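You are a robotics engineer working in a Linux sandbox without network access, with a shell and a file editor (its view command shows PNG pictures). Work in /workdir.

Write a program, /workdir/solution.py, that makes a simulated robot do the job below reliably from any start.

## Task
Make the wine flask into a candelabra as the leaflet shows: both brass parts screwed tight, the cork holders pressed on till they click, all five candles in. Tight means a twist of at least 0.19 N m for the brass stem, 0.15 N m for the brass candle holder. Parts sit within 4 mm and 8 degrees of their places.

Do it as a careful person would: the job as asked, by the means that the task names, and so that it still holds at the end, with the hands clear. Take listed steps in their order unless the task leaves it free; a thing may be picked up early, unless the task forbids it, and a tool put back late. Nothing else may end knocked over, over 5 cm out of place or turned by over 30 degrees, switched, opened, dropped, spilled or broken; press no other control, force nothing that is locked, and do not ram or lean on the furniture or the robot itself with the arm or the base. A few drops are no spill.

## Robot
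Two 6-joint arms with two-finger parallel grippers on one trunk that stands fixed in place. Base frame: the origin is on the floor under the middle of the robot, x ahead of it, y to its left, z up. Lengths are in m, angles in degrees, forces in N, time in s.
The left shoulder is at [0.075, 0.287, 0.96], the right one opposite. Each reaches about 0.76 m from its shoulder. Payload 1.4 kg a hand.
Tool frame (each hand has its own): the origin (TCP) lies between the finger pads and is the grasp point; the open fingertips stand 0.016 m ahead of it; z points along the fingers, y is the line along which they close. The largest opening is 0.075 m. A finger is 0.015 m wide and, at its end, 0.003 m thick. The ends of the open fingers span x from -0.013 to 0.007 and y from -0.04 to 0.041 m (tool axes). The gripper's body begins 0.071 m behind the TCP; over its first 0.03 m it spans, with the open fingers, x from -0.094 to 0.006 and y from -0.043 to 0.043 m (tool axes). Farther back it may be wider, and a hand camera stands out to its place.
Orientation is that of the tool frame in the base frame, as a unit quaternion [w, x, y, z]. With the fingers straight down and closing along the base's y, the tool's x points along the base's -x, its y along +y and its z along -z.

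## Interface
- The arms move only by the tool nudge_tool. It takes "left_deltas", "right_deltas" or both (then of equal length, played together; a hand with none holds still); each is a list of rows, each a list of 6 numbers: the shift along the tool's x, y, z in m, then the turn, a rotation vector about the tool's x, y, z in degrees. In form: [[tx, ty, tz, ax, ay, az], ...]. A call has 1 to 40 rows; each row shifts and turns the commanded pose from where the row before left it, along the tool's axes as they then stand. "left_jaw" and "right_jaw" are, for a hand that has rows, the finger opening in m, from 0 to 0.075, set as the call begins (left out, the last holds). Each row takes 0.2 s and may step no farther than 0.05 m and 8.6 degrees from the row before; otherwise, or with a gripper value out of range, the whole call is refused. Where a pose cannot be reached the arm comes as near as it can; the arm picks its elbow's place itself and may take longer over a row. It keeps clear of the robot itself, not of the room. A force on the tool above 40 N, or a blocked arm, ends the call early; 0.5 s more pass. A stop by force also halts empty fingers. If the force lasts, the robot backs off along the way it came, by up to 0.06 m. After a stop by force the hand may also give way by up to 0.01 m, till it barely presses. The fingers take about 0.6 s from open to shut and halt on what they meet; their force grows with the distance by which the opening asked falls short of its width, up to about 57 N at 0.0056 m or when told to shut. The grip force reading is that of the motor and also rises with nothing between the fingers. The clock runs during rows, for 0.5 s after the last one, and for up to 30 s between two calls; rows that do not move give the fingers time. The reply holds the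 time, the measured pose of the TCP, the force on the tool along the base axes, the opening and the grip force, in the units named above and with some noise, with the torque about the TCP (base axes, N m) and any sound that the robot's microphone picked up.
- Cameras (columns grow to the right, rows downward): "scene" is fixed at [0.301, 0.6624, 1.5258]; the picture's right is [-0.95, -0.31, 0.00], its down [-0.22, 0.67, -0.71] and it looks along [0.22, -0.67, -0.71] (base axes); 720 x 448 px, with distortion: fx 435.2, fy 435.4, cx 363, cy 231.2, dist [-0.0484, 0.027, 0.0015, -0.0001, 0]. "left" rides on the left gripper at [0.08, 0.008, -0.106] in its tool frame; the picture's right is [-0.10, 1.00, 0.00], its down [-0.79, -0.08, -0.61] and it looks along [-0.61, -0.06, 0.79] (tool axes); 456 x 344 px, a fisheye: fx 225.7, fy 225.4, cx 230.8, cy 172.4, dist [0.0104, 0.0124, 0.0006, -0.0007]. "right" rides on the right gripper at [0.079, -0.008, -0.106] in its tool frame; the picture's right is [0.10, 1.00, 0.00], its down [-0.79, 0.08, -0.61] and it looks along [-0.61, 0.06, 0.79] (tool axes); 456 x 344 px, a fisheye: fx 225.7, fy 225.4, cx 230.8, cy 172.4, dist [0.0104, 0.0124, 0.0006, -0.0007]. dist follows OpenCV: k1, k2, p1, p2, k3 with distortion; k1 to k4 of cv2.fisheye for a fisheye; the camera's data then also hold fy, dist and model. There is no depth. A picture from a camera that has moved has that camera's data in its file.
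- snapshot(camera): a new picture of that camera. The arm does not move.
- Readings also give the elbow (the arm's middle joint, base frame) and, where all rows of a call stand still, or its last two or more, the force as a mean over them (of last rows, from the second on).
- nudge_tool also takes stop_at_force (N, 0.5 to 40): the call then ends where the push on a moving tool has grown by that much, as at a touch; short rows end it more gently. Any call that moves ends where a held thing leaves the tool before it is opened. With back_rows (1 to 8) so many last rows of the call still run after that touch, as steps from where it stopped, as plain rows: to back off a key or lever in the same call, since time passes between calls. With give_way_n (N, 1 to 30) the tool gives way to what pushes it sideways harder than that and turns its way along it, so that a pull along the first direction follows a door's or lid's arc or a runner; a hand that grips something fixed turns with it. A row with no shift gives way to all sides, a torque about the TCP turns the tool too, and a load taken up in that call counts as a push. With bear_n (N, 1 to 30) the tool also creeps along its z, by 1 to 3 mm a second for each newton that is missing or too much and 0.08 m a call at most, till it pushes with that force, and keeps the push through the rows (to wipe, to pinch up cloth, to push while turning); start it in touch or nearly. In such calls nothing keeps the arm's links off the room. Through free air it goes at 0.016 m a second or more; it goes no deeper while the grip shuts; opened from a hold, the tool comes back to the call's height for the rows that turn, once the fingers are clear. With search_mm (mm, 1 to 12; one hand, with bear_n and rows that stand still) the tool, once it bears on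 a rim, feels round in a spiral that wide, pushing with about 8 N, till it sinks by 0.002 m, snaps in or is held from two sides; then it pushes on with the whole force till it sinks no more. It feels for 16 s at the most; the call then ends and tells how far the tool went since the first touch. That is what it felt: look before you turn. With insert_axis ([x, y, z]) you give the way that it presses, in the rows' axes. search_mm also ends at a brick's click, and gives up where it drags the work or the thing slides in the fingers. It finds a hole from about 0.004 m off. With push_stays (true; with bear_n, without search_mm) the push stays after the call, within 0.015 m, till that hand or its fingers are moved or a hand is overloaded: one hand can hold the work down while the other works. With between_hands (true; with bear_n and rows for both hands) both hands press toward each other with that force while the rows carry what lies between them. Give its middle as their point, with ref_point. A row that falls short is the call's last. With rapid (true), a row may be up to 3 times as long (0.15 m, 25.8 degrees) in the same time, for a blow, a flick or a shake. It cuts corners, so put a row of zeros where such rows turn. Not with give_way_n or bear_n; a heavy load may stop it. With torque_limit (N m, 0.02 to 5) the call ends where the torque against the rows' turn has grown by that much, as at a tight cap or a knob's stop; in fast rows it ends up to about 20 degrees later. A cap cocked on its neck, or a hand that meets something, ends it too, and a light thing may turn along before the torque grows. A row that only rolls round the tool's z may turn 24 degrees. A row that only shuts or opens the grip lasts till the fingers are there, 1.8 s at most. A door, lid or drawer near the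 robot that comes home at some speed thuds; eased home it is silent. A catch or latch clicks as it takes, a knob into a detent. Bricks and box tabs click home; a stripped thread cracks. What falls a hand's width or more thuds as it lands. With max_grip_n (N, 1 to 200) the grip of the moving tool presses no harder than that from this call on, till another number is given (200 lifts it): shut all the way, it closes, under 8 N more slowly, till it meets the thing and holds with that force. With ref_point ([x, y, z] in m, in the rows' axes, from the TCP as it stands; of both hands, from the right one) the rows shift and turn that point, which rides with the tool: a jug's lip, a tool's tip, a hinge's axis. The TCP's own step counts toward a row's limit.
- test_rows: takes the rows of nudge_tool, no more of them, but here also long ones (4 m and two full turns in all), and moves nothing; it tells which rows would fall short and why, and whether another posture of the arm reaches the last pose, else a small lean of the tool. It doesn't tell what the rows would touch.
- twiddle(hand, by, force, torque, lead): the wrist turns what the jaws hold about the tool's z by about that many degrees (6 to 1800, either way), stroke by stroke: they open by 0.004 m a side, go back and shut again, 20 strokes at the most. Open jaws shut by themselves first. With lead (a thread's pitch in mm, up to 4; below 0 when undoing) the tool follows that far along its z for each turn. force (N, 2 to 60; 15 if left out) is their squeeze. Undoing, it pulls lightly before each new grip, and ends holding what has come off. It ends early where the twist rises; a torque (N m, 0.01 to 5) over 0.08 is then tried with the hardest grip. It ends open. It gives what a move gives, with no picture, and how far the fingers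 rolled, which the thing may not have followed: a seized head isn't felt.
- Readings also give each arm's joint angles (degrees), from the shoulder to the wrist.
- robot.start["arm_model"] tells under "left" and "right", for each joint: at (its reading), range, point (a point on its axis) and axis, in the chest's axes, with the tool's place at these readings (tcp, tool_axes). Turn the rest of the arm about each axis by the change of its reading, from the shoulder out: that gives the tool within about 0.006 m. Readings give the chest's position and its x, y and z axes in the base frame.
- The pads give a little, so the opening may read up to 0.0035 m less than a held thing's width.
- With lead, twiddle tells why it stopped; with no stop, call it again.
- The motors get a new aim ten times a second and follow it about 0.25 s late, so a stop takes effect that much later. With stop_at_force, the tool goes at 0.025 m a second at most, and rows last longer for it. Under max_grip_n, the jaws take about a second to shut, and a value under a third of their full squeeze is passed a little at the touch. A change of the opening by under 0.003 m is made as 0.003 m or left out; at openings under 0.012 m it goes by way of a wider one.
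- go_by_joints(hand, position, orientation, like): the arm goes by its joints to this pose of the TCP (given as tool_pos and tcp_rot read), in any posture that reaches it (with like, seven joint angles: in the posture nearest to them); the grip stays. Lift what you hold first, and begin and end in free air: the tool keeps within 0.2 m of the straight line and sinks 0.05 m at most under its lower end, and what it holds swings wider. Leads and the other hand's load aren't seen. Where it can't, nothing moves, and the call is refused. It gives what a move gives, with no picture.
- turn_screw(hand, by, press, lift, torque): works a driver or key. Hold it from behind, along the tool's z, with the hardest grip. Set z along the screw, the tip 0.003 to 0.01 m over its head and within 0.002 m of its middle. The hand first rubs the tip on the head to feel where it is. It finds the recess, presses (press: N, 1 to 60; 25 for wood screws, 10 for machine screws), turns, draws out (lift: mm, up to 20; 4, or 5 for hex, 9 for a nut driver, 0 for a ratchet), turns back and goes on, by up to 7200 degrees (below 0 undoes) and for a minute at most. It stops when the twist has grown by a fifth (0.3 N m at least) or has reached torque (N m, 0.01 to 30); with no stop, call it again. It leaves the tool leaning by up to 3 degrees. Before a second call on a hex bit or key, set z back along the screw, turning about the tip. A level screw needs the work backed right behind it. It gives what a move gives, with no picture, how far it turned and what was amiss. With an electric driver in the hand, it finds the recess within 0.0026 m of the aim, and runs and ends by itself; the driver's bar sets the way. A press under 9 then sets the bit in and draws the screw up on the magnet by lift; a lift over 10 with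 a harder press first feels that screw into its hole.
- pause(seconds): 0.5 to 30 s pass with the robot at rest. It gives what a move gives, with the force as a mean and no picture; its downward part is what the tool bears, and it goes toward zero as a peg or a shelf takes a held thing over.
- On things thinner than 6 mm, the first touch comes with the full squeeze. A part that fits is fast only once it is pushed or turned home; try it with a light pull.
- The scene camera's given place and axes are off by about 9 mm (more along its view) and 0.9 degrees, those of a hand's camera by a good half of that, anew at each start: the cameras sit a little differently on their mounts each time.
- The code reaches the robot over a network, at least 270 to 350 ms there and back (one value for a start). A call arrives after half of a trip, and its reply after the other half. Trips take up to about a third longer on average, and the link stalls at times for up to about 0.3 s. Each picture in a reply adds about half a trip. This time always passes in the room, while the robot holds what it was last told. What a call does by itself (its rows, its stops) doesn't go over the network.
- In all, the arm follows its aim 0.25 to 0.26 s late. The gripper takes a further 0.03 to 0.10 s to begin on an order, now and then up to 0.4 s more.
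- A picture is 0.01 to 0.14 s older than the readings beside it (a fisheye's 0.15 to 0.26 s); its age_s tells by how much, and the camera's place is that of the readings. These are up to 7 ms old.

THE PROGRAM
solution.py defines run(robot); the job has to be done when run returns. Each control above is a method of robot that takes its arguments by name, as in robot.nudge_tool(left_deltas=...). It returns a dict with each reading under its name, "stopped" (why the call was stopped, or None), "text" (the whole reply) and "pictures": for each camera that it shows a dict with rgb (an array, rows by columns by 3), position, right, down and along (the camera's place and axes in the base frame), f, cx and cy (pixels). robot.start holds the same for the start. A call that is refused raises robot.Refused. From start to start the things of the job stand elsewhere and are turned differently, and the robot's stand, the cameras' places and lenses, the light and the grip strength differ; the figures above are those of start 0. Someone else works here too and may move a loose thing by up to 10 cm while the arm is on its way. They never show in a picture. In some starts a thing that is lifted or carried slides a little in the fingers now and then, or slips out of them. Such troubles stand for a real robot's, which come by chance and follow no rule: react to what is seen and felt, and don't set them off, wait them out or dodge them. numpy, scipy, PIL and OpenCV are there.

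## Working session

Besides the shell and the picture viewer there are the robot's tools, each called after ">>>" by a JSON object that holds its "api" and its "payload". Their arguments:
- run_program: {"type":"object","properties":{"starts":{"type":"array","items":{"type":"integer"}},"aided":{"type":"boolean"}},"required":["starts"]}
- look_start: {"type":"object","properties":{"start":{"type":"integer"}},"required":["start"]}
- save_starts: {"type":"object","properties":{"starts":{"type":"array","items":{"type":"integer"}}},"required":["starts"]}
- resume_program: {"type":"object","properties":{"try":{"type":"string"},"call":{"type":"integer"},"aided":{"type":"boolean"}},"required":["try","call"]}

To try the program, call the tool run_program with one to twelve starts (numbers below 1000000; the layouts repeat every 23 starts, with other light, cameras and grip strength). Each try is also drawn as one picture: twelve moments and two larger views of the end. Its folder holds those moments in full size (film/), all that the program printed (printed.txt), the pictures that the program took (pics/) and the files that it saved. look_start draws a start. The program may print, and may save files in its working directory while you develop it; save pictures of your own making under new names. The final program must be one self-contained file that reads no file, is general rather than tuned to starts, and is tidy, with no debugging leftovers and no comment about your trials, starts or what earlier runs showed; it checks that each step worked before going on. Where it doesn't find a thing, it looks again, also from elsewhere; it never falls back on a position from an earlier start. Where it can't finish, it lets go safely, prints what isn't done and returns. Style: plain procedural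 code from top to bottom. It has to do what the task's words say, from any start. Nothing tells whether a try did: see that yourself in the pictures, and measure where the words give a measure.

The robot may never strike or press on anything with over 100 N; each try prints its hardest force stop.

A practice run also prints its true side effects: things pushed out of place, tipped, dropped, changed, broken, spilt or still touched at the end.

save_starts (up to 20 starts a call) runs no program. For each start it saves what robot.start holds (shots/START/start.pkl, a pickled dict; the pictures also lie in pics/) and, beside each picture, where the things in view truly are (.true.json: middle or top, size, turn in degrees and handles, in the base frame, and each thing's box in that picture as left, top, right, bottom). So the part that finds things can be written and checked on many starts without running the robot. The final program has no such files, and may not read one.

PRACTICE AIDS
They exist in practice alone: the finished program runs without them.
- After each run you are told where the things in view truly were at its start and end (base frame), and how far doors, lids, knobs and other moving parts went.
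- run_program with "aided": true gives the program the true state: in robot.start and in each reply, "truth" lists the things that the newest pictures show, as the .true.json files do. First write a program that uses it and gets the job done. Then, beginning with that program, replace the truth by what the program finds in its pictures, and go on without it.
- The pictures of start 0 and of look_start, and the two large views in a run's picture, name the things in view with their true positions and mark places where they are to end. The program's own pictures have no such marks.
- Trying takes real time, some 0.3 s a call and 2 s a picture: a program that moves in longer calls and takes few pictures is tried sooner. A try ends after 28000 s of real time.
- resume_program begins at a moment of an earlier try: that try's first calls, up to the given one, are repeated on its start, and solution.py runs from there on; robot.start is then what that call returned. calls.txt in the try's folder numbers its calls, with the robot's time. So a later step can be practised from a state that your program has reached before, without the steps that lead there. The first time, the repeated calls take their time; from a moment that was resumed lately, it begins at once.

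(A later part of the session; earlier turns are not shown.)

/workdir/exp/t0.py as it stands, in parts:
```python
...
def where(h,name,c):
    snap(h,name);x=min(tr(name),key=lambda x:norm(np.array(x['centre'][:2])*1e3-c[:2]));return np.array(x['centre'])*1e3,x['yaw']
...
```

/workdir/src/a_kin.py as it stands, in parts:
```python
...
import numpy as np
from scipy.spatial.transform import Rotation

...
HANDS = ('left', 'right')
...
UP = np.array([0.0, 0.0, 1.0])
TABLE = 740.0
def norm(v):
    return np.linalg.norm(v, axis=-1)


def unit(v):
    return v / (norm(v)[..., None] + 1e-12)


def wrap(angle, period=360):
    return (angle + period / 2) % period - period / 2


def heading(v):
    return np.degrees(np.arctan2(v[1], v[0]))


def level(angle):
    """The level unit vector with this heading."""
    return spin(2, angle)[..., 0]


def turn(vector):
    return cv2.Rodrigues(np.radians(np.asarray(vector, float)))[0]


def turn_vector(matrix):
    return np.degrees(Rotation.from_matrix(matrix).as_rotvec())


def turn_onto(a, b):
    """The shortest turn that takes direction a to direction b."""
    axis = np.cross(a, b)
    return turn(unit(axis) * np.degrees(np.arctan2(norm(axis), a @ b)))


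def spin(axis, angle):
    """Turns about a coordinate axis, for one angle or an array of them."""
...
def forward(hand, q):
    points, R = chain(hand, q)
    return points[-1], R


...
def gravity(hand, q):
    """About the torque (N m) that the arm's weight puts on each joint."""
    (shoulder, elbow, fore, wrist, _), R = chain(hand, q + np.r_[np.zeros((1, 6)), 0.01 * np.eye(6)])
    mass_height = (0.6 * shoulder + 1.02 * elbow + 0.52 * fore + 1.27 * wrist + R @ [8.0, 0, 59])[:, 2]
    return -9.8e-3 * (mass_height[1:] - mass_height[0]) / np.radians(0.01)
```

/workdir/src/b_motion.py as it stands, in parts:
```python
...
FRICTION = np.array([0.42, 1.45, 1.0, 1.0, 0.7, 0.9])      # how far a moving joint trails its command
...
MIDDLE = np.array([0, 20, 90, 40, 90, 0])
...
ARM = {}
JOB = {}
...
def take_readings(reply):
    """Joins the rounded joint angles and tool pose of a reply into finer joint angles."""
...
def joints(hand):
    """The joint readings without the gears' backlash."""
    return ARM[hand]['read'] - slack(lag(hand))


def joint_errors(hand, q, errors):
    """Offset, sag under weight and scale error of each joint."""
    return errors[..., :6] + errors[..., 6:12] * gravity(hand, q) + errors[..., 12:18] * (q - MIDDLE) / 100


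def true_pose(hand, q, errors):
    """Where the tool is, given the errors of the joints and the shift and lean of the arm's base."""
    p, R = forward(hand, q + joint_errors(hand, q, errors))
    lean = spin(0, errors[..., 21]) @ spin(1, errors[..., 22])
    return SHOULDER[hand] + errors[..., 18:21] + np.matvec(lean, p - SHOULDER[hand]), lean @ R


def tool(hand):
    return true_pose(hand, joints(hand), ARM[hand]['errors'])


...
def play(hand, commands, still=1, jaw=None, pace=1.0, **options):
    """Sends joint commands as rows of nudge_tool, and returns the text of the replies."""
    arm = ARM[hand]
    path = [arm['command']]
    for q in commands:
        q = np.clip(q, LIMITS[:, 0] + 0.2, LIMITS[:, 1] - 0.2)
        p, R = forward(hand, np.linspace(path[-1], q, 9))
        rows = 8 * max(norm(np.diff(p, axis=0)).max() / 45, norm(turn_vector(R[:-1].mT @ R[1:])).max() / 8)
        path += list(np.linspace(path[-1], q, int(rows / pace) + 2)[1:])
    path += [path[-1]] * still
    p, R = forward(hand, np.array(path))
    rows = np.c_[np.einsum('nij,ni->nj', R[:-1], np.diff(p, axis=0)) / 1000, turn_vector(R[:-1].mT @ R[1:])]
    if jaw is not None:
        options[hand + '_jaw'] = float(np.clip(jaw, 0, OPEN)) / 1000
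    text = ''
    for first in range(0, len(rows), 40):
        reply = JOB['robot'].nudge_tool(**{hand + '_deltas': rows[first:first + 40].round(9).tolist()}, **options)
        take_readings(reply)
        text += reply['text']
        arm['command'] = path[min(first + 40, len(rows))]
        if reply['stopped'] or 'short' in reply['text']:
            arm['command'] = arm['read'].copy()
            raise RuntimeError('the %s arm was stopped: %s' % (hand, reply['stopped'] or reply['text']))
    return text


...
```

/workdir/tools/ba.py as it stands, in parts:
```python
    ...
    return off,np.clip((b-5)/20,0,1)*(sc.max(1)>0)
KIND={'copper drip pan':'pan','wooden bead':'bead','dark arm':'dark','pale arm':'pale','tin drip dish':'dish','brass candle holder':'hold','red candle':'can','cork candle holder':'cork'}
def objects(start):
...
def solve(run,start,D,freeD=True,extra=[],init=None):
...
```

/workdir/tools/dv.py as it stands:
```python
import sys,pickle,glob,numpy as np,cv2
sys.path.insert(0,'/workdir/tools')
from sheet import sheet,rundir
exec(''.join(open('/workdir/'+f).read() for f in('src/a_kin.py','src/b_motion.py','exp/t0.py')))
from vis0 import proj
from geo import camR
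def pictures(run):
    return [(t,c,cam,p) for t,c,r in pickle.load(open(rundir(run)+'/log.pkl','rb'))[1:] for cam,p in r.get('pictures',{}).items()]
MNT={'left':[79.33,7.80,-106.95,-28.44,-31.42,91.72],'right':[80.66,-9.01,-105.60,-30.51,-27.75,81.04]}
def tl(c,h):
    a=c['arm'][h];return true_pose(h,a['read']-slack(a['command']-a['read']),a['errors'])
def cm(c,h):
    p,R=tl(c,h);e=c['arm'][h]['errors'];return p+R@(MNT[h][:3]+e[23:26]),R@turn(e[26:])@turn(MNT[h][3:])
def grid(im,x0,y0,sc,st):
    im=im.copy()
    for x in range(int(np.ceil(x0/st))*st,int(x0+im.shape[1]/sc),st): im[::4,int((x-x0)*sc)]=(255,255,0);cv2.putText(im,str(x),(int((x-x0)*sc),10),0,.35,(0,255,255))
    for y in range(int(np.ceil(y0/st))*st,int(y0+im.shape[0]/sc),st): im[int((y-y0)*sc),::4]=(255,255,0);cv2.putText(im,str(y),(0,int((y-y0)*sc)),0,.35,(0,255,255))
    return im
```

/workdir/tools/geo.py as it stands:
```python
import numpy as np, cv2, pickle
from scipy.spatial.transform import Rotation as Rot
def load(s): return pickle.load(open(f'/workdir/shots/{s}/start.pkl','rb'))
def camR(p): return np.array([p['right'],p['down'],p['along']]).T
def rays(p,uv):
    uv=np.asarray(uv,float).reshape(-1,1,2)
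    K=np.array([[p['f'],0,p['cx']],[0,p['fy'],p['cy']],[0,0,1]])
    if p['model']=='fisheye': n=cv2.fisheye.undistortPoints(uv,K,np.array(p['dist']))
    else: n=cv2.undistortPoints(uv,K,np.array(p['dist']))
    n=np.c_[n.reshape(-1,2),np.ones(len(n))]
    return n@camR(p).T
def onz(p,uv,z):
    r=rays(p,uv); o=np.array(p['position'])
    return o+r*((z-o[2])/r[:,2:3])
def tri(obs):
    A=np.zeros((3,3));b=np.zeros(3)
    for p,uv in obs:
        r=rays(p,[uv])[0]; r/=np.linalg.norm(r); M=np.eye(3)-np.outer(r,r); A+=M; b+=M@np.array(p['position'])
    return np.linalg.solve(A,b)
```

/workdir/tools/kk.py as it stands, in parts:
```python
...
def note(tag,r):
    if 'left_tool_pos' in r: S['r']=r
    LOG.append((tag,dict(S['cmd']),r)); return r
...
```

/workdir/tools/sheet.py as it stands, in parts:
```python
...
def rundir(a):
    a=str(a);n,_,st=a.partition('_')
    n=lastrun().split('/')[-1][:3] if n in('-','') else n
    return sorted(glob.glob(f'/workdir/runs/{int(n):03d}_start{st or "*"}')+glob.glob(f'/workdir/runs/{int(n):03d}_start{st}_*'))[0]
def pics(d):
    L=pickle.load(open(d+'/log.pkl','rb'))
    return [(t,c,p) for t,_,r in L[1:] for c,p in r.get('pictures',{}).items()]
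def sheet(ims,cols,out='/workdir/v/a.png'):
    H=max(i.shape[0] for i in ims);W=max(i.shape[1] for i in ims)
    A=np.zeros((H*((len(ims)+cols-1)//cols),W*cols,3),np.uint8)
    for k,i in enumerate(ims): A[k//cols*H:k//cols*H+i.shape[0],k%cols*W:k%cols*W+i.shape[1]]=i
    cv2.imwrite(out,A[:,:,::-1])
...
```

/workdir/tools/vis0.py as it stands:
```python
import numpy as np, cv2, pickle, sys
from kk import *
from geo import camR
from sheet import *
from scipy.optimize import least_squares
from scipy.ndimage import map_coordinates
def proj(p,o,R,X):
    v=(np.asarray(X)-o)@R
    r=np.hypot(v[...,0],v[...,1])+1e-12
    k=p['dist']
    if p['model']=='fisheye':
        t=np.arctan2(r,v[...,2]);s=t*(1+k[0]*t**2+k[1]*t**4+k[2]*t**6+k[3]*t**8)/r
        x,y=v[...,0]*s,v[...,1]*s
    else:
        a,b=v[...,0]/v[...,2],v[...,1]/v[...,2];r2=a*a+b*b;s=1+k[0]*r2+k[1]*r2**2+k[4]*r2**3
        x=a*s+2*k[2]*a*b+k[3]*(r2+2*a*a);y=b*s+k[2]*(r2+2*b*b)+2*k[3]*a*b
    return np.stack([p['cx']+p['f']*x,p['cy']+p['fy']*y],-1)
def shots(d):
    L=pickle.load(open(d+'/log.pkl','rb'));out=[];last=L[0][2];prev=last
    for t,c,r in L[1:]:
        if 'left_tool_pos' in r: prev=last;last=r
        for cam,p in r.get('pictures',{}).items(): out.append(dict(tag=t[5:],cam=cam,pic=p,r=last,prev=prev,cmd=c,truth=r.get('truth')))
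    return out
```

View /workdir/v/b.png

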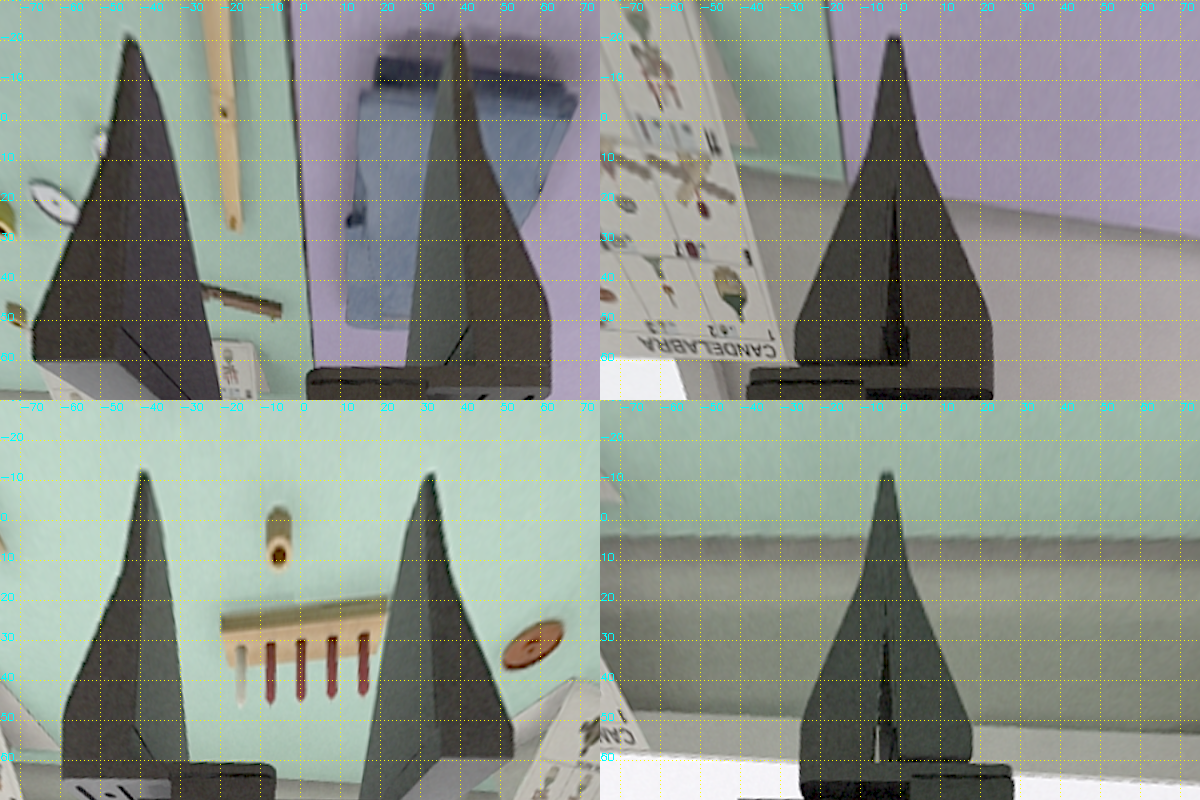

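View /workdir/v/a.png

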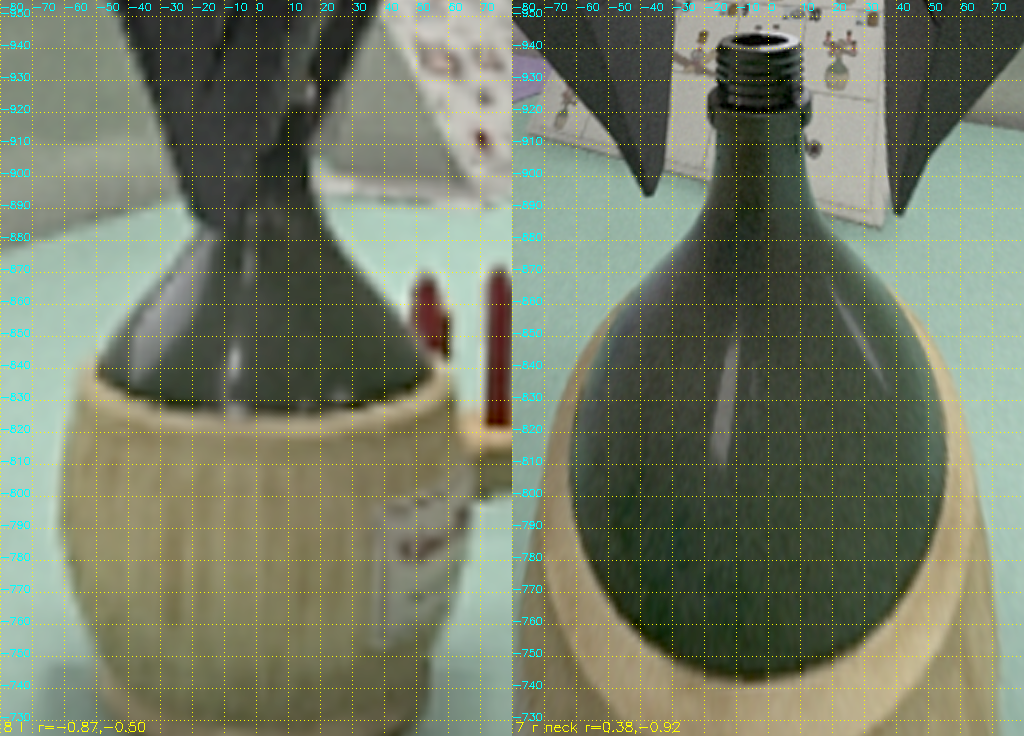

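```bash
cd /workdir && mkdir -p old && cp src/a_kin.py src/b_motion.py exp/t0.py old/ && cat > src/c_shapes.py <<'EOF'
# ---------------------------------------------------------------- shapes

STEP = 1.0                                  # spacing of the points along an edge
FACETS = level(np.arange(24) * 15.0)


def along(a, b):
    """Evenly spaced points between a and b."""
    count = int(norm(b - a) / STEP) + 1
    return a + np.outer((np.arange(count) + 0.5) / count, b - a)


def lathe(*profile, x=0.0, sign=1, rims=(0, -1)):
    """Convex pieces turned about an upright axis from (radius, height) pairs; sign -1 makes a hollow."""
    profile = np.array(profile, float)
    pieces = []
    for (r0, z0), (r1, z1) in zip(profile, profile[1:]):
        slope = (r1 - r0) / (z1 - z0)
        walls = np.c_[FACETS - slope * UP, slope * z0 - 0.99 * r0 - x * FACETS[:, 0]]
        sides = along(np.array([x, r0, z0, slope]), np.array([x, r1, z1, slope]))
        pieces.append(dict(sign=[sign], planes=[np.r_[walls, [[0, 0, -1, z0], [0, 0, 1, -z1]]]], sides=sides,
                           bounds=[[x, 0, (z0 + z1) / 2, 0, 0, (z1 - z0) / 2, max(r0, r1)]]))
    for r, z in profile[list(rims)]:
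        out = level(np.linspace(0, 360, int(2 * np.pi * r / STEP), endpoint=False))
        pieces.append(dict(edges=np.c_[r * out + [x, 0, z], np.cross(UP, out)]))
    return pieces


def loft(*sections, sign=1):
    """Convex pieces between level rectangles, each given as (z, x0, x1, y0, y1)."""
    rings = np.array([[(x0, y0, z), (x1, y0, z), (x1, y1, z), (x0, y1, z)] for z, x0, x1, y0, y1 in sections], float)
    lines = [(ring[k - 1], ring[k]) for ring in rings[[0, -1]] for k in range(4)]
    pieces = []
    for lower, upper in zip(rings, rings[1:]):
        corners = np.r_[lower, upper]
        lines += zip(lower, upper)
        pieces.append(dict(sign=[sign], planes=[np.resize(ConvexHull(corners).equations, (26, 4))],
                           bounds=[np.r_[corners.min(0) + corners.max(0), np.ptp(corners, axis=0), 0] / 2]))
    return pieces + [dict(edges=along(np.r_[a, unit(b - a)], np.r_[b, unit(b - a)])) for a, b in lines]


def drum(radius, z0, z1, **options):
    return lathe((radius, z0), (radius, z1), **options)


def bore(radius, z0, z1, **options):
    return drum(radius, z0, z1, sign=-1, **options)


def block(length, width, z0, z1, sign=1):
    return loft(*[(z, -length / 2, length / 2, -width / 2, width / 2) for z in (z0, z1)], sign=sign)


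def shape(pieces, colour=None, coloured_from=-np.inf):
    """Joins pieces. The colour is given by the lowest and highest hue, saturation and brightness."""
    empty = dict(sign=np.zeros(0), planes=np.zeros((0, 26, 4)), bounds=np.zeros((0, 7)),
                 edges=np.zeros((0, 6)), sides=np.zeros((0, 4)))
    joined = {key: np.concatenate([none] + [piece.get(key, none) for piece in pieces]) for key, none in empty.items()}
    bounds = joined['bounds'] = joined['bounds'][joined['sign'] > 0]
    half = bounds[:, 3:6] + bounds[:, 6:] * [1, 1, 0]
    low, high = (bounds[:, :3] - half).min(0), (bounds[:, :3] + half).max(0)
    points = np.random.default_rng(0).uniform(np.maximum(low, [-np.inf, -np.inf, coloured_from]), high, (600, 3))
    inside = ((joined['planes'] @ np.c_[points, np.ones(600)].T).max(1) < -2).any(0)
    return dict(joined, colour=colour, core=points[inside][:40], middle=(low + high) / 2, size=high - low)


def finger(side):
    sections = (-60, -97, 7, 2, 23), (-46, -78, 7, 1.5, 20), (-9, -30, 7, 0, 5.5), (16, -5, 7, 0, 2)
    return shape(loft(*np.array(sections) * [1, 1, 1, side, side]))


def wooden_arm(notch, web, colour):
    pegs = drum(3, 14, 26.4, x=PEG) + drum(3, 14, 26.4, x=-PEG)
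    return shape(block(200, 18, 0, 14) + block(18.4, 18, *notch, sign=-1) + bore(3.45, *web) + pegs, colour)


PEG = 86.0
SLOTS = np.arange(-2, 3) * 36.0
BRASS = (36, 0.55, 0.1), (75, 1, 9)
WOOD = (25, 0.3, 0.35), (58, 0.7, 9)
CANDLE = lathe((6.5, 0), (6.5, 71), (1.5, 79), rims=(0,))
SHAPES = {
    'flask': shape(lathe((50, 0), (53, 10), (59, 28), (63, 48), (64, 62), (62, 80), (58.5, 96), rims=(0,))
                   + lathe((53.5, 96), (45, 110), (34, 123), (24, 136), (17, 151), (14, 163), (13.5, 176), rims=(0,))
                   + drum(16, 176, 182, rims=()) + drum(13, 182, 200, rims=(1,)) + bore(8.5, 182, 200, rims=(1,)),
                   ((70, 0.12, 0.08), (160, 0.7, 0.5)), coloured_from=105),
    'stem': shape(drum(18, 0, 22) + bore(14.5, 0, 16, rims=(0,)) + drum(3, 22, 82, rims=(1,)), BRASS),
    'pan': shape(drum(29, 0, 10.4) + bore(27.6, 2.5, 10.4, rims=(0,)) + drum(9, 2.5, 10.4, rims=(1,))
                 + bore(3.3, 0, 10.4), ((5, 0.45, 0.2), (27, 1, 9))),
    'dark': wooden_arm((7, 14), (0, 7), ((0, 0.2, 0.12), (50, 0.7, 0.8))),
    'pale': wooden_arm((0, 7), (7, 14), WOOD),
    'bead': shape(lathe((10.4, 0), (13, 6), (13, 18), (10.4, 24)) + bore(3.4, 0, 24), ((-35, 0.25, 0.1), (10, 1, 1))),
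    'dish': shape(drum(22, 0, 9) + bore(20.4, 2, 9, rims=(0,)) + bore(3.4, 0, 2, rims=(1,)),
                  ((-90, 0, 0.45), (270, 0.11, 9))),
    'holder': shape(drum(14, 0, 28) + bore(7.2, 12, 28, rims=(1,)), BRASS),
    'cork': shape(drum(12, 0, 28) + bore(7.2, 12, 28, rims=(1,)), ((20, 0.3, 0.15), (60, 0.8, 9))),
    'red': shape(CANDLE, ((-25, 0.35, 0.1), (15, 1, 9))),
    'white': shape(CANDLE, ((-90, 0, 0.4), (270, 0.17, 9))),
    'rack': shape(block(190, 36, 0, 22), WOOD),
    'finger-': finger(-1),
    'finger+': finger(1),
    'palm': shape(loft((-200, -75, -14, -30, 30), (-100, -75, -14, -30, 30), (-90, -105, 8, -55, 55),
                       (-58, -105, 8, -55, 55))),
}


EOF
cat > src/d_scene.py <<'EOF'
# ---------------------------------------------------------------- what is where: a Kalman filter over arms and things

THINGS = []
ERROR_SPREAD = np.r_[[1.2, 1.2, 1.2, 2.5, 2.5, 3], [0, .05, .12, .2, .25, .2], [.3] * 6, [5, 3, 3], [.4, .4]]
ERROR_MEAN = np.r_[[0] * 6, [0, .05, 0, .4, .6, .1], [.25, .35, .9, .5, .25, 0], [0, 0, 0], [0, 0]]
PLAY = np.array([0.15, 0.15, 0.15, 0.2, 0.2, 0.2])          # what a joint may be off by from one pose to the next
ON_TABLE = np.array([1, 1, 0.005, 0.01, 0.01, 0.4])         # how a thing that stands on the table may be off


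def begin_scene(pictures):
    JOB['spread'] = np.diag(np.tile(np.r_[ERROR_SPREAD, PLAY], 2) ** 2)
    for number, hand in enumerate(HANDS):
        arm, picture = ARM[hand], pictures[hand]
        arm.update(at=slice(29 * number, 29 * number + 29), errors=np.r_[ERROR_MEAN, np.zeros(6)], looked=joints(hand))
        p, R = forward(hand, arm['read'])
        axes = Rotation.from_matrix(np.c_[picture['right'], picture['down'], picture['along']]).as_matrix()
        mount = (np.array(picture['position']) * 1000 - p) @ R, R.T @ axes
        arm['camera'] = place(dict(kind='camera'), hand, *mount, [4, 4, 4, 0.5, 0.5, 0.5])
        arm['gripper'] = [place(dict(kind=kind), hand, np.zeros(3), np.eye(3), np.zeros(6))
                          for kind in ('finger-', 'finger+', 'palm')]


def place(thing, parent, p, R, spread):
    """Sets a thing's pose on its parent (None, a hand or a thing), and how far off it may be."""
    if 'at' not in thing:
        thing['at'] = slice(len(JOB['spread']), len(JOB['spread']) + 6)
        JOB['spread'] = np.pad(JOB['spread'], (0, 6))
    thing.update(parent=parent, p=np.array(p, float), R=R)
    JOB['spread'][thing['at']] = JOB['spread'][:, thing['at']] = 0
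    loosen(thing, spread)
    return thing


def loosen(thing, spread):
    JOB['spread'][thing['at'], thing['at']] += np.diag(np.square(spread))


def pose(node):
    if node is None:
        return np.zeros(3), np.eye(3)
    if isinstance(node, str):
        return tool(node)
    p, R = pose(node['parent'])
    return p + R @ node['p'], R @ node['R']


def spot(node, point):
    p, R = pose(node)
    return p + R @ np.asarray(point, float)


def middle(thing):
    return spot(thing, SHAPES[thing['kind']]['middle'])


def root(thing):
    """The hand or the thing on the table that carries this thing."""
    return thing if isinstance(thing, str) or thing['parent'] is None else root(thing['parent'])


def every(*kinds):
    return [thing for thing in THINGS if thing['kind'] in kinds]


def forget(thing):
    THINGS[:] = [other for other in THINGS if other is not thing and other['parent'] is not thing]


def sensitivity(node, point):
    """How a point that rides on the node shifts, and how the node turns, with each unknown."""
    J = np.zeros((6, len(JOB['spread'])))
    while isinstance(node, dict):
        R = pose(node['parent'])[1]
        J[:, node['at']] = np.block([[R, np.cross(R.T, point - pose(node)[0]).T], [np.zeros((3, 3)), R]])
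        node = node['parent']
    if node:
        p, R = true_pose(node, joints(node), ARM[node]['errors'] + np.r_[np.zeros((1, 29)), 0.01 * np.eye(29)])
        p = p + R @ ((point - p[0]) @ R[0])
        J[:, ARM[node]['at']] = np.c_[p[1:] - p[0], turn_vector(R[1:] @ R[0].T)].T / 0.01
    return J


def learn(J, spread, weight, pull):
    """Kalman update from a fit with these normal equations; spread is what was expected of the fit."""
    gain = JOB['spread'] @ J.T @ np.linalg.inv(np.eye(len(J)) + weight @ spread)
    change = gain @ pull
    JOB['spread'] -= gain @ weight @ J @ JOB['spread']
    JOB['spread'] = (JOB['spread'] + JOB['spread'].T) / 2
    for arm in ARM.values():
        arm['errors'] = arm['errors'] + change[arm['at']]
    for thing in THINGS + [arm['camera'] for arm in ARM.values()]:
        thing['p'] = thing['p'] + change[thing['at']][:3]
        thing['R'] = turn(change[thing['at']][3:]) @ thing['R']


def allow_for_play():
    """The farther an arm has gone since the last picture, the less is known of its joints' play."""
    for hand, arm in ARM.items():
        kept = np.exp(-norm(joints(hand) - arm['looked']) / 25 - 0.3 * arm.pop('moved', 0))
        play_at = np.arange(29)[23:] + arm['at'].start
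        arm['errors'][23:] *= kept
        JOB['spread'][play_at] *= kept
        JOB['spread'][:, play_at] *= kept
        loosen(arm, np.sqrt(1 - kept ** 2) * np.r_[0.01 * ERROR_SPREAD, PLAY])
        arm['looked'] = joints(hand)
        for side, jaw in zip((-1, 1), arm['gripper']):
            jaw['p'] = np.array([0, side * arm['opening'] / 2, 0])


EOF
cat > src/e_vision.py <<'EOF'
# ---------------------------------------------------------------- matching shapes to pictures

def develop(hand, raw):
    """Prepares a hand camera's picture: its edges by direction, its colours and its rays."""
    rgb = np.asarray(raw['rgb'], np.float32)
    picture = dict(hand=hand, camera=ARM[hand]['camera'], focal=np.array([raw['f'], raw['fy']]),
                   centre=np.array([raw['cx'], raw['cy']]), bend=np.r_[1, raw['dist']][::-1])
    tone = np.log(cv2.GaussianBlur(rgb, (0, 0), 0.6) + 30)
    tone = picture['tone'] = 1.5 * tone - 0.9 * tone.mean(2, keepdims=True)
    dx, dy = (cv2.Scharr(tone, -1, *order, scale=1 / 32) for order in ((1, 0), (0, 1)))
    across = np.array([((c * dx + s * dy) ** 2).sum(2) for c, s, _ in level(np.arange(8) * 22.5).astype(np.float32)])
    picture['edges'] = across / (across + 3 * np.roll(across, 4, 0) + 0.04 ** 2)
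    pixels = np.stack(np.meshgrid(np.arange(rgb.shape[1]), np.arange(rgb.shape[0])), -1)
    flat = (pixels - picture['centre']) / picture['focal']
    angles = np.linspace(0, 1.5, 200)
    angle = np.interp(norm(flat), angles * np.polyval(picture['bend'], angles ** 2), angles)[..., None]
    picture['rays'] = np.concatenate([unit(flat) * np.sin(angle), np.cos(angle)], -1)
    picture['framed'] = framed(picture, pixels)
    smooth = cv2.GaussianBlur(rgb, (0, 0), 0.8) + 1
    hsv = cv2.cvtColor(smooth, cv2.COLOR_RGB2HSV)
    green = cv2.inRange(hsv, (130, 0.15, 50), (175, 0.35, 256)) > 0
    if green.sum() > 2000:
        ARM[hand]['white'] = np.median(smooth[green], 0) / [0.78, 1, 0.89]
    hsv = cv2.cvtColor(smooth / np.float32(ARM[hand].get('white', 140)), cv2.COLOR_RGB2HSV)
    hsv[..., 0] = wrap(hsv[..., 0] - 90) + 90
    picture['hsv'] = hsv
    return picture


def coloured(picture, colour):
    return cv2.inRange(picture['hsv'], *np.array(colour, float)) > 0


def framed(picture, pixels):
    size = picture['tone'].shape[1::-1]
    return ((pixels > 2) & (pixels < np.subtract(size, 3))).all(-1) & (norm(pixels - picture['centre']) < 245)


def project(picture, eye, points):
    v = (points - eye[0]) @ eye[1]
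    angle = np.arctan2(norm(v[..., :2]), v[..., 2])[..., None]
    return picture['centre'] + picture['focal'] * unit(v[..., :2]) * angle * np.polyval(picture['bend'], angle ** 2)


def behind(form, p, R, eye, points):
    """Which points are hidden from the eye by a shape at this pose."""
    start, ray = (eye - p) @ R, (points - eye) @ R
    share = np.clip(ray @ (form['middle'] - start) / norm(ray) ** 2, 0, 1)
    near = norm(start + share[:, None] * ray - form['middle']) < norm(form['size']) / 2
    if near.any():
        rate = form['planes'][..., :3] @ ray[near].T + 1e-9
        cut = -(form['planes'] @ np.r_[start, 1])[..., None] / rate
        through = np.where(rate > 0, cut, 1).min(1).clip(0, 1) - np.where(rate < 0, cut, 0).max(1).clip(0, 1)
        near[near] = form['sign'] @ through.clip(0) * norm(ray[near]) > 0.7
    return near


def blockers(*but):
    things = THINGS + ARM['left']['gripper'] + ARM['right']['gripper']
    return [(SHAPES[thing['kind']], *pose(thing)) for thing in things if all(thing is not other for other in but)]


def in_sight(picture, eye, points, solids):
    clear = framed(picture, project(picture, eye, points))
    for solid in solids:
        clear[clear] = ~behind(*solid, eye[0], points[clear])
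    return clear


def outline(form, p, R, eye):
    """Points and directions of the edges and silhouettes that a shape shows to the eye."""
    local = (eye - p) @ R
    stride = max(1, round(norm(local - form['middle']) / 100 / STEP))
    x, r, z, slope = form['sides'][::stride].T
    cosine = (r + slope * (local[2] - z)) / np.hypot(local[0] - x, local[1])
    rows = [form['edges'][::stride]]
    for side in (-1, 1):
        out = level(np.degrees(np.arctan2(local[1], local[0] - x) + side * np.arccos(cosine.clip(-1, 1))))
        rows.append(np.c_[r[:, None] * out + np.c_[x, 0 * x, z], slope[:, None] * out + UP][abs(cosine) < 1])
    rows = np.concatenate(rows)
    rows = rows[~behind(form, np.zeros(3), np.eye(3), local, rows[:, :3])]
    return p + rows[:, :3] @ R.T, rows[:, 3:] @ R.T


def nearest_edges(picture, pixels, normals, reach):
    """How far along each normal the picture has an edge, and how clear that edge is."""
    steps = np.arange(-reach - 1, reach + 1.1, 0.5)
    sideways = np.array([-1, 0, 1])[:, None, None, None] * (normals[:, None, ::-1] * [1, -1])
    places = (pixels[:, None] + steps[:, None] * normals[:, None] + sideways).astype(np.float32)
    profile = np.mean([cv2.remap(picture['tone'], at, None, cv2.INTER_CUBIC, borderMode=cv2.BORDER_REPLICATE)
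                       for at in places], 0)
    slope = norm(profile[:, 2:] - profile[:, :-2])
    before, here, after = slope[:, :-2], slope[:, 1:-1], slope[:, 2:]
    peak = here * ((here >= before) & (here > after))
    offset = steps[2:-2] + 0.25 * (after - before) / np.maximum(2 * here - before - after, 1e-6) * (peak > 0)
    best = np.arange(len(pixels)), (np.sqrt(peak) * np.exp(-(offset / reach) ** 2)).argmax(1)
    return offset[best], peak[best] ** 2 / (peak[best] ** 2 + 0.03 ** 2)


def vote(picture, form, pixels, normals, core, spread):
    """The shift in the picture at which the outline meets most edges and the core most of its colour."""
    reach = np.minimum(3 * np.sqrt(np.diag(spread)) + 1, 50).astype(int)
    shifts = np.mgrid[-reach[0]:reach[0] + 1, -reach[1]:reach[1] + 1].reshape(2, -1).T
    last = np.subtract(picture['tone'].shape[1::-1], 1)
    stride = len(pixels) // 120 + 1
    x, y = (pixels[::stride].round().astype(int) + shifts[:, None]).clip(0, last).T
    votes = picture['edges'][(heading(normals[::stride].T) / 22.5).round().astype(int)[:, None] % 8, y, x].mean(0)
    if form['colour'] and len(core):
        x, y = (core.round().astype(int) + shifts[:, None]).clip(0, last).T
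        votes += 0.3 * coloured(picture, form['colour'])[y, x].mean(0)
    return shifts[(votes - 0.008 * (shifts @ np.linalg.inv(spread) * shifts).sum(1)).argmax()]


def match(picture, kind, p, R, spread, solids, focus=None):
    """Fits a shape to the picture, from a pose that may be off by spread (shift and turn about its middle)."""
    form, eye = SHAPES[kind], pose(picture['camera'])
    centre = p + R @ form['middle']
    grain = norm(centre - eye[0]) / picture['focal'][0]
    spread = np.pad(spread, (0, 1)) + np.diag([0.15 * grain] * 3 + [20 * grain / form['size'].max()] * 3 + [0.35]) ** 2
    change = np.zeros(7)
    for reach in (0, 5, 3, 2, 1.5, 1.5):
        axes = turn(change[3:6]) @ R
        origin = centre + change[:3] - axes @ form['middle']
        points, directions = outline(form, origin, axes, eye[0])
        clear = in_sight(picture, eye, points, solids)
        shown = clear.mean()
        if focus is not None:
            clear &= norm(points - focus) < 60
        if clear.sum() < 10:
            return dict(score=0, colour=0, shown=0)
        points, directions = points[clear], directions[clear]
        pixels = project(picture, eye, points)
        by_shift = (project(picture, eye, points[:, None] + 0.1 * np.eye(3)) - pixels[:, None]) / 0.1
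        by_turn = np.radians(np.cross((points - centre - change[:3])[..., None], by_shift, axis=1))
        motion = np.concatenate([by_shift, by_turn], 1)
        normals = unit(np.vecmat(directions, by_shift))[:, ::-1] * [1, -1]
        core = origin + form['core'] @ axes.T
        core = project(picture, eye, core[in_sight(picture, eye, core, solids)])
        if not reach:
            mean = np.pad(motion.mean(0), ((0, 1), (0, 0)))
            expected = mean.T @ spread @ mean + 0.1 * np.eye(2)
            change = spread @ mean @ np.linalg.solve(expected, vote(picture, form, pixels, normals, core, expected))
            continue
        outward = np.sign(((pixels - project(picture, eye, centre + change[:3])) * normals).sum(1))
        J = np.c_[np.matvec(motion, normals), outward]
        offset, clarity = nearest_edges(picture, pixels, normals, reach)
        weights = clarity / (1 + (offset / (0.4 * reach)) ** 2) / (0.6 ** 2 + len(J) / 400)
        weight, pull = J.T * weights @ J, J.T * weights @ (offset + J @ change)
        change = spread @ np.linalg.solve(np.eye(7) + weight @ spread, pull)
    x, y = pixels.round().astype(int).T
    aligned = picture['edges'][(heading(normals.T) / 22.5).round().astype(int) % 8, y, x]
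    x, y = core.round().astype(int).T
    return dict(kind=kind, p=origin, R=axes, spread=spread, weight=weight, pull=pull, shown=shown, pixels=pixels,
                score=np.mean(np.sqrt(clarity * aligned) * np.exp(-offset ** 2)), core=core, offset=offset,
                colour=coloured(picture, form['colour'])[y, x].mean() if form['colour'] and len(core) else 1,
                surprise=change @ np.linalg.solve(spread, change))


def track(picture, thing, focus=None, least=0.4):
    """Looks for a known thing where it is expected, and learns from the fit if that is good."""
    centre = middle(thing)
    J = sensitivity(thing, centre) - sensitivity(picture['camera'], centre)
    fit = match(picture, thing['kind'], *pose(thing), J @ JOB['spread'] @ J.T, blockers(thing), focus)
    fit['good'] = fit['shown'] > 0.3 and fit['score'] > least and fit['surprise'] < 30
    fit['good'] &= thing['parent'] is not None or fit['colour'] > 0.3
    if fit['good']:
        learn(np.pad(J, ((0, 1), (0, 0))), fit['spread'], fit['weight'], fit['pull'])
    note(picture, thing, fit)
    return fit


EOF
python3 - <<'EOF'
s=open('/workdir/src/a_kin.py').read()
s=s.replace("from scipy.spatial.transform","from scipy.spatial import ConvexHull\nfrom scipy.spatial.transform")
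open('/workdir/src/a_kin.py','w').write(s)
s=open('/workdir/src/b_motion.py').read()
s=s.replace('''"""Offset, sag under weight and scale error of each joint."""
    return errors[..., :6] + errors[..., 6:12] * gravity(hand, q) + errors[..., 12:18] * (q - MIDDLE) / 100''','''"""Offset, sag under weight, scale error and play of each joint."""
    offset, sag, scale = errors[..., :6], errors[..., 6:12], errors[..., 12:18]
    return offset + sag * gravity(hand, q) + scale * (q - MIDDLE) / 100 + errors[..., 23:]''')
s=s.replace("        text += reply['text']\n","        text += reply['text']\n        arm['moved'] = True\n")
open('/workdir/src/b_motion.py','w').write(s)
s=open('/workdir/tools/dv.py').read()
s=s.replace("('src/a_kin.py','src/b_motion.py','exp/t0.py')","('old/a_kin.py','old/b_motion.py','old/t0.py')")
open('/workdir/tools/dv.py','w').write(s)
EOF
```

```text
(no output)
```

```bash
cd /workdir && cat > src/f_survey.py <<'EOF'
# ---------------------------------------------------------------- finding the things on the table

KIT = {'flask': 1, 'rack': 1, 'pale': 1, 'dark': 1, 'stem': 1, 'pan': 1, 'bead': 1, 'holder': 1, 'cork': 4, 'dish': 5}
TABLE_GREEN = (125, 0.14, 0.3), (178, 0.36, 9)
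PAPER = (-90, 0, 0.4), (270, 0.13, 9)
CELL = 5
GRID = np.stack(np.mgrid[100:900:CELL, -700:650:CELL, TABLE:TABLE + 1], -1)[:, :, 0]


def ground(picture, height=0.0):
    """Where each pixel's ray comes down to this height over the table."""
    eye, axes = pose(picture['camera'])
    rays = picture['rays'] @ axes.T
    return eye + rays * (TABLE + height - eye[2]) / np.minimum(rays[..., 2:], -0.01)


def unexplained(picture):
    """The pixels that look at the work area and show no known thing."""
    points = ground(picture)[::2, ::2]
    clear = (points >= GRID[0, 0] - 1).all(-1) & (points <= GRID[-1, -1] + 1).all(-1)
    clear[clear] = in_sight(picture, pose(picture['camera']), points[clear], blockers())
    return cv2.erode(cv2.resize(np.uint8(clear), picture['tone'].shape[1::-1]), np.ones((3, 3))) > 0


def resting(kind, points):
    """The poses in which a part may rest so as to cover these points."""
    form, centre = SHAPES[kind], np.r_[points.mean(0)[:2], TABLE]
    if kind == 'stem':
        ways = spin(2, np.arange(0, 360, 20)) @ spin(1, 90)
        return [(centre + form['size'][0] / 2 * UP - R @ form['core'].mean(0), R) for R in ways]
    yaw = heading(np.linalg.eigh(np.cov(points[:, :2].T))[1][:, 1])
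    return [(centre, spin(2, yaw))]


def candidates(picture, kind, clear):
    """Fits of one kind of part to the patches of its colour that the table surrounds."""
    form, solids, eye = SHAPES[kind], blockers(), pose(picture['camera'])[0]
    table = coloured(picture, TABLE_GREEN)
    patches = cv2.morphologyEx(np.uint8(coloured(picture, form['colour']) & clear), cv2.MORPH_OPEN, np.ones((2, 2)))
    count, labels = cv2.connectedComponents(cv2.morphologyEx(patches, cv2.MORPH_CLOSE, np.ones((4, 4))))
    places = ground(picture, form['core'][:, 2].mean())
    spread = np.diag((ON_TABLE * (12 + form['size'].max() / 25)) ** 2 + np.array([0, 0, 8, 2, 2, 0]) ** 2)
    for label in range(1, count):
        points = places[labels == label]
        extent = norm(np.ptp(points, axis=0)) / form['size'][0]
        if len(points) < 30 or not 0.5 < extent < 4 or norm(points.mean(0) - eye) > 560:
            continue
        fit = max((match(picture, kind, p, R, spread, solids) for p, R in resting(kind, points)),
                  key=lambda fit: fit['score'] * (fit['shown'] > 0.7))
        if fit['shown'] > 0.7:
            hull = cv2.fillConvexPoly(np.zeros_like(patches), cv2.convexHull(np.int32(fit['pixels'])), 1)
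            ring = (cv2.dilate(hull, np.ones((13, 13))) > cv2.dilate(hull, np.ones((7, 7)))) & clear
            fit['around'] = table[ring].sum() / (ring.sum() + 1)
            note(picture, None, fit)
            if fit['score'] > 0.5 and fit['colour'] > 0.5 and fit['around'] > 0.45:
                yield fit


def add(kind, parent, p, R, spread):
    THINGS.append(place(dict(kind=kind, belief=0.0), parent, p, R, spread))
    return THINGS[-1]


def settle(kind, p, R):
    """The nearest pose in which a part rests on the table, standing or lying."""
    if R[2, 2] > 0.7:
        return np.r_[p[:2], TABLE], turn_onto(R[:, 2], UP) @ R
    return np.r_[p[:2], TABLE + SHAPES[kind]['size'][1] / 2], turn_onto(R[:, 2], level(heading(R[:, 2]))) @ R


def discover(picture):
    """Adds the parts that the picture shows and that aren't known yet: first those that hide others."""
    eye = pose(picture['camera'])[0]
    for kinds in (('flask',), ('rack', 'pale', 'dark'), ('stem', 'pan', 'bead', 'holder', 'cork', 'dish')):
        clear = unexplained(picture)
        fits = [fit for kind in kinds for fit in candidates(picture, kind, clear)]
        for fit in sorted(fits, key=lambda fit: 0.01 * fit['surprise'] - fit['score'] - 0.3 * fit['colour']):
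            p, R = settle(fit['kind'], fit['p'], fit['R'])
            p = eye + (fit['p'] - eye) * (p - eye)[2] / (fit['p'] - eye)[2]
            if clearance(p + SHAPES[fit['kind']]['core'] @ R.T, THINGS).min() > 2:
                thing = add(fit['kind'], None, p, R, ON_TABLE * 4)
                J = sensitivity(picture['camera'], p) * (ON_TABLE > 0.1)[:, None]
                J[:, thing['at']] += np.eye(6)
                JOB['spread'][thing['at']] = J @ JOB['spread']
                JOB['spread'][:, thing['at']] = JOB['spread'] @ J.T
                if not track(picture, thing)['good']:
                    forget(thing)
                elif fit['kind'] == 'rack':
                    for x in SLOTS:
                        add('red', thing, [x, 0, 5], np.eye(3), [0.7, 0.7, 0.3, 1.5, 1.5, 0])
                thing['belief'] = fit['score']


def clearance(points, things):
    """About how far each point is from the nearest of these things."""
    least = np.full(points.shape[:-1], 100.0)
    for thing in things:
        form, (p, R) = SHAPES[thing['kind']], pose(thing)
        local = (points - p) @ R
        near = (abs(local - form['middle']) < form['size'] / 2 + 80).all(-1)
        beyond = abs(local[near][:, None] - form['bounds'][:, :3]) - form['bounds'][:, 3:6]
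        aside = norm(beyond[..., :2].clip(0)) - form['bounds'][:, 6]
        least[near] = np.minimum(least[near], np.hypot(aside.clip(0), beyond[..., 2].clip(0)).min(1, initial=100))
    return least


def chart(picture):
    """Counts for each cell of the table's plane how often it was seen, seen bare, and seen as paper."""
    pixels = project(picture, pose(picture['camera']), GRID).astype(np.float32)
    layers = np.dstack([picture['framed'], coloured(picture, TABLE_GREEN), coloured(picture, PAPER)])
    layers = np.float32(layers & unexplained(picture)[..., None])
    JOB['chart'] = JOB.get('chart', 0) + cv2.remap(layers, pixels, None, cv2.INTER_NEAREST)


def study(picture):
    """Takes in all that a picture of the table shows."""
    allow_for_play()
    for jaw in ARM[picture['hand']]['gripper'][:2]:
        track(picture, jaw, least=0.25)
    for kind in KIT:
        for thing in every(kind):
            if thing['parent'] is None:
                fit = track(picture, thing)
                thing['belief'] += fit['score'] if fit['good'] else -0.5 * (fit['shown'] > 0.8)
                if thing['belief'] < 0:
                    forget(thing)
    discover(picture)
    chart(picture)


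EOF
cat > tools/nv.py <<'EOF'
import sys,pickle,glob,time,numpy as np,cv2,types,copy
sys.path.insert(0,'/workdir/tools')
from sheet import sheet,rundir
np.set_printoptions(precision=2,suppress=True,linewidth=200)
NOTES=[]
def note(picture,thing,fit): NOTES.append((picture,thing,fit))
def say(*a): print(*a)
def tag(*a): pass
def keep(): pass
for f in sorted(glob.glob('/workdir/src/[a-y]_*.py')): exec(compile(open(f).read(),f,'exec'))
def log(run): return pickle.load(open(rundir(run)+'/log.pkl','rb'))
def pictures(L): return [(t,c,cam,p,r) for t,c,r in L[1:] for cam,p in r.get('pictures',{}).items()]
def setarm(c):
    for h in HANDS:
        a=c['arm'][h]
        if 'read' in ARM[h] and abs(ARM[h]['read']-a['read']).max()>0.02: ARM[h]['moved']=True
        ARM[h].update(read=a['read'].copy(),command=a['command'].copy(),opening=float(a['opening']))
def begin(L):
    THINGS.clear();JOB.clear();NOTES.clear()
    for h in HANDS: ARM[h]=dict(errors=np.zeros(29),friction=FRICTION.copy(),load=0.,held=None)
    take_readings(L[0][2])
    for h in HANDS: ARM[h]['command']=ARM[h]['read'].copy()
    begin_scene(L[0][2]['pictures'])
def draw(rgb,fits,sc=2,crop=None,g=0.8):
    im=cv2.resize((255*(rgb/255)**g).astype(np.uint8),None,fx=sc,fy=sc,interpolation=cv2.INTER_CUBIC)
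    for f in fits:
        if 'pixels' not in f: continue
        col=(0,0,255) if f.get('good') else (255,0,0) if 'good' in f else (255,255,0)
        u=(f['pixels']+.5)*sc-.5
        for x,y in u.round().astype(int): im[y,x]=col
        x,y=u.mean(0).astype(int);cv2.putText(im,'%s %.0f %.0f'%(f['kind'],100*f['score'],100*f['colour']),(int(x)-30,int(u[:,1].min())-3),0,.4,col)
    return im if crop is None else im[int(crop[1]*sc):int(crop[3]*sc),int(crop[0]*sc):int(crop[2]*sc)]
NAMES={'copper drip pan':'pan','wooden bead':'bead','dark arm':'dark','pale arm':'pale','tin drip dish':'dish','red candle':'red','white candle':'white','brass stem':'stem','brass candle holder':'holder','cork candle holder':'cork'}
def truths(L):
    T={}
    for t,c,r in L:
        for x in r.get('truth') or []:
            if x['name'] in NAMES: T[(NAMES[x['name']],)+tuple(x['centre'])]=x
    return [(k[0],np.array(k[1:])*1e3,x) for k,x in T.items()]
def replay(run,order=None):
    L=log(run);begin(L);P=[x for x in pictures(L) if x[2]!='scene'];out=[]
    for k in order or [4,3,0,1,2,5,6,11,10,7,8,9,12,13]:
        t,c,h,p,r=P[k];setarm(c);pic=develop(h,p);pic['rgb']=p['rgb'];pic['c']=c;study(pic);pic['eye']=pose(pic['camera']);out.append(pic)
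    return L,out
EOF
cat > tools/s1.py <<'EOF'
from nv import *
t0=time.time();L,P=replay(sys.argv[1]);print(time.time()-t0)
T=truths(L)
for t in THINGS:
    c=middle(t);k,p,x=min(T,key=lambda a:norm(a[1]-c));print(t['kind'],c.round(),'%.1f'%t['belief'],k if norm(p-c)<30 else '',(c-p).round(1) if norm(p-c)<30 else '')
sel=eval(sys.argv[2])
sheet([draw(P[k]['rgb'],[f for p,t,f in NOTES if p is P[k] and t is not None]) for k in sel],2)
for h in HANDS: print(ARM[h]['errors'],ARM[h]['camera']['p'])
EOF
./py tools/s1.py 28_7 "[0,1,7,8]"
```

```text
13.146883010864258
cork [ 265. -141.  754.] 0.3  
cork [ 340. -182.  754.] 1.2  
rack [207. -57. 751.] 2.3  
red [ 208. -129.  784.] 0.0  
red [207. -93. 784.] 0.0  
red [207. -57. 785.] 0.0  
red [207. -21. 785.] 0.0  
red [206.  15. 785.] 0.0  
rack [205. 132. 751.] 0.7  
red [207.  60. 784.] 0.0  
red [206.  96. 784.] 0.0  
red [205. 131. 784.] 0.0  
red [204. 167. 785.] 0.0  
red [203. 203. 785.] 0.0  
dish [371. 150. 745.] 0.1  
dish [336.  92. 744.] 0.7  
pale [ 411. -367.  753.] 0.0  
cork [ 226. -164.  754.] 0.3  
cork [ 378. -239.  754.] 0.3  
cork [ 295. -194.  754.] 0.3  
cork [ 581. -256.  754.] 1.4  
rack [ 149. -153.  751.] 0.8  
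red [ 149. -225.  785.] 0.0  
red [ 149. -189.  785.] 0.0  
red [ 149. -153.  785.] 0.0  
red [ 149. -117.  784.] 0.0  
red [149. -81. 784.] 0.0  
cork [ 209. -174.  754.] 0.6  
cork [ 276. -203.  754.] 0.6  
cork [ 358. -245.  754.] 0.5  
cork [ 686. -355.  754.] 0.9  
bead [ 492. -233.  752.] 0.8 bead [  6.3 -26.2  -0. ]
cork [448. -20. 754.] 0.1  
dark [562. 177. 753.] 0.5  
dish [321.  15. 744.] 0.6  
pan [ 541. -104.  745.] 0.5 pan [  4.7 -21.4   0.2]
dish [255. -10. 744.] 0.6  
[-3.26 -1.87 -2.15 -1.29  0.21 -3.4   0.    0.06 -0.07  0.51  0.61  0.1   0.51  0.44  0.78  0.41  0.2  -0.07 -2.65 10.05  3.28  0.16 -0.41 -0.    0.   -0.   -0.    0.01 -0.  ] [  72.55   11.73 -101.56]
[  1.19  -2.71  -0.04   1.09   1.27   3.76   0.     0.04   0.     0.56   0.58   0.1    0.25   0.42   0.81   0.39   0.35   0.14   2.64 -10.05  -0.62  -1.08  -0.86   0.04  -0.11  -0.03   0.2   -0.11
   0.04] [ 87.06 -11.47 -90.5 ]
```

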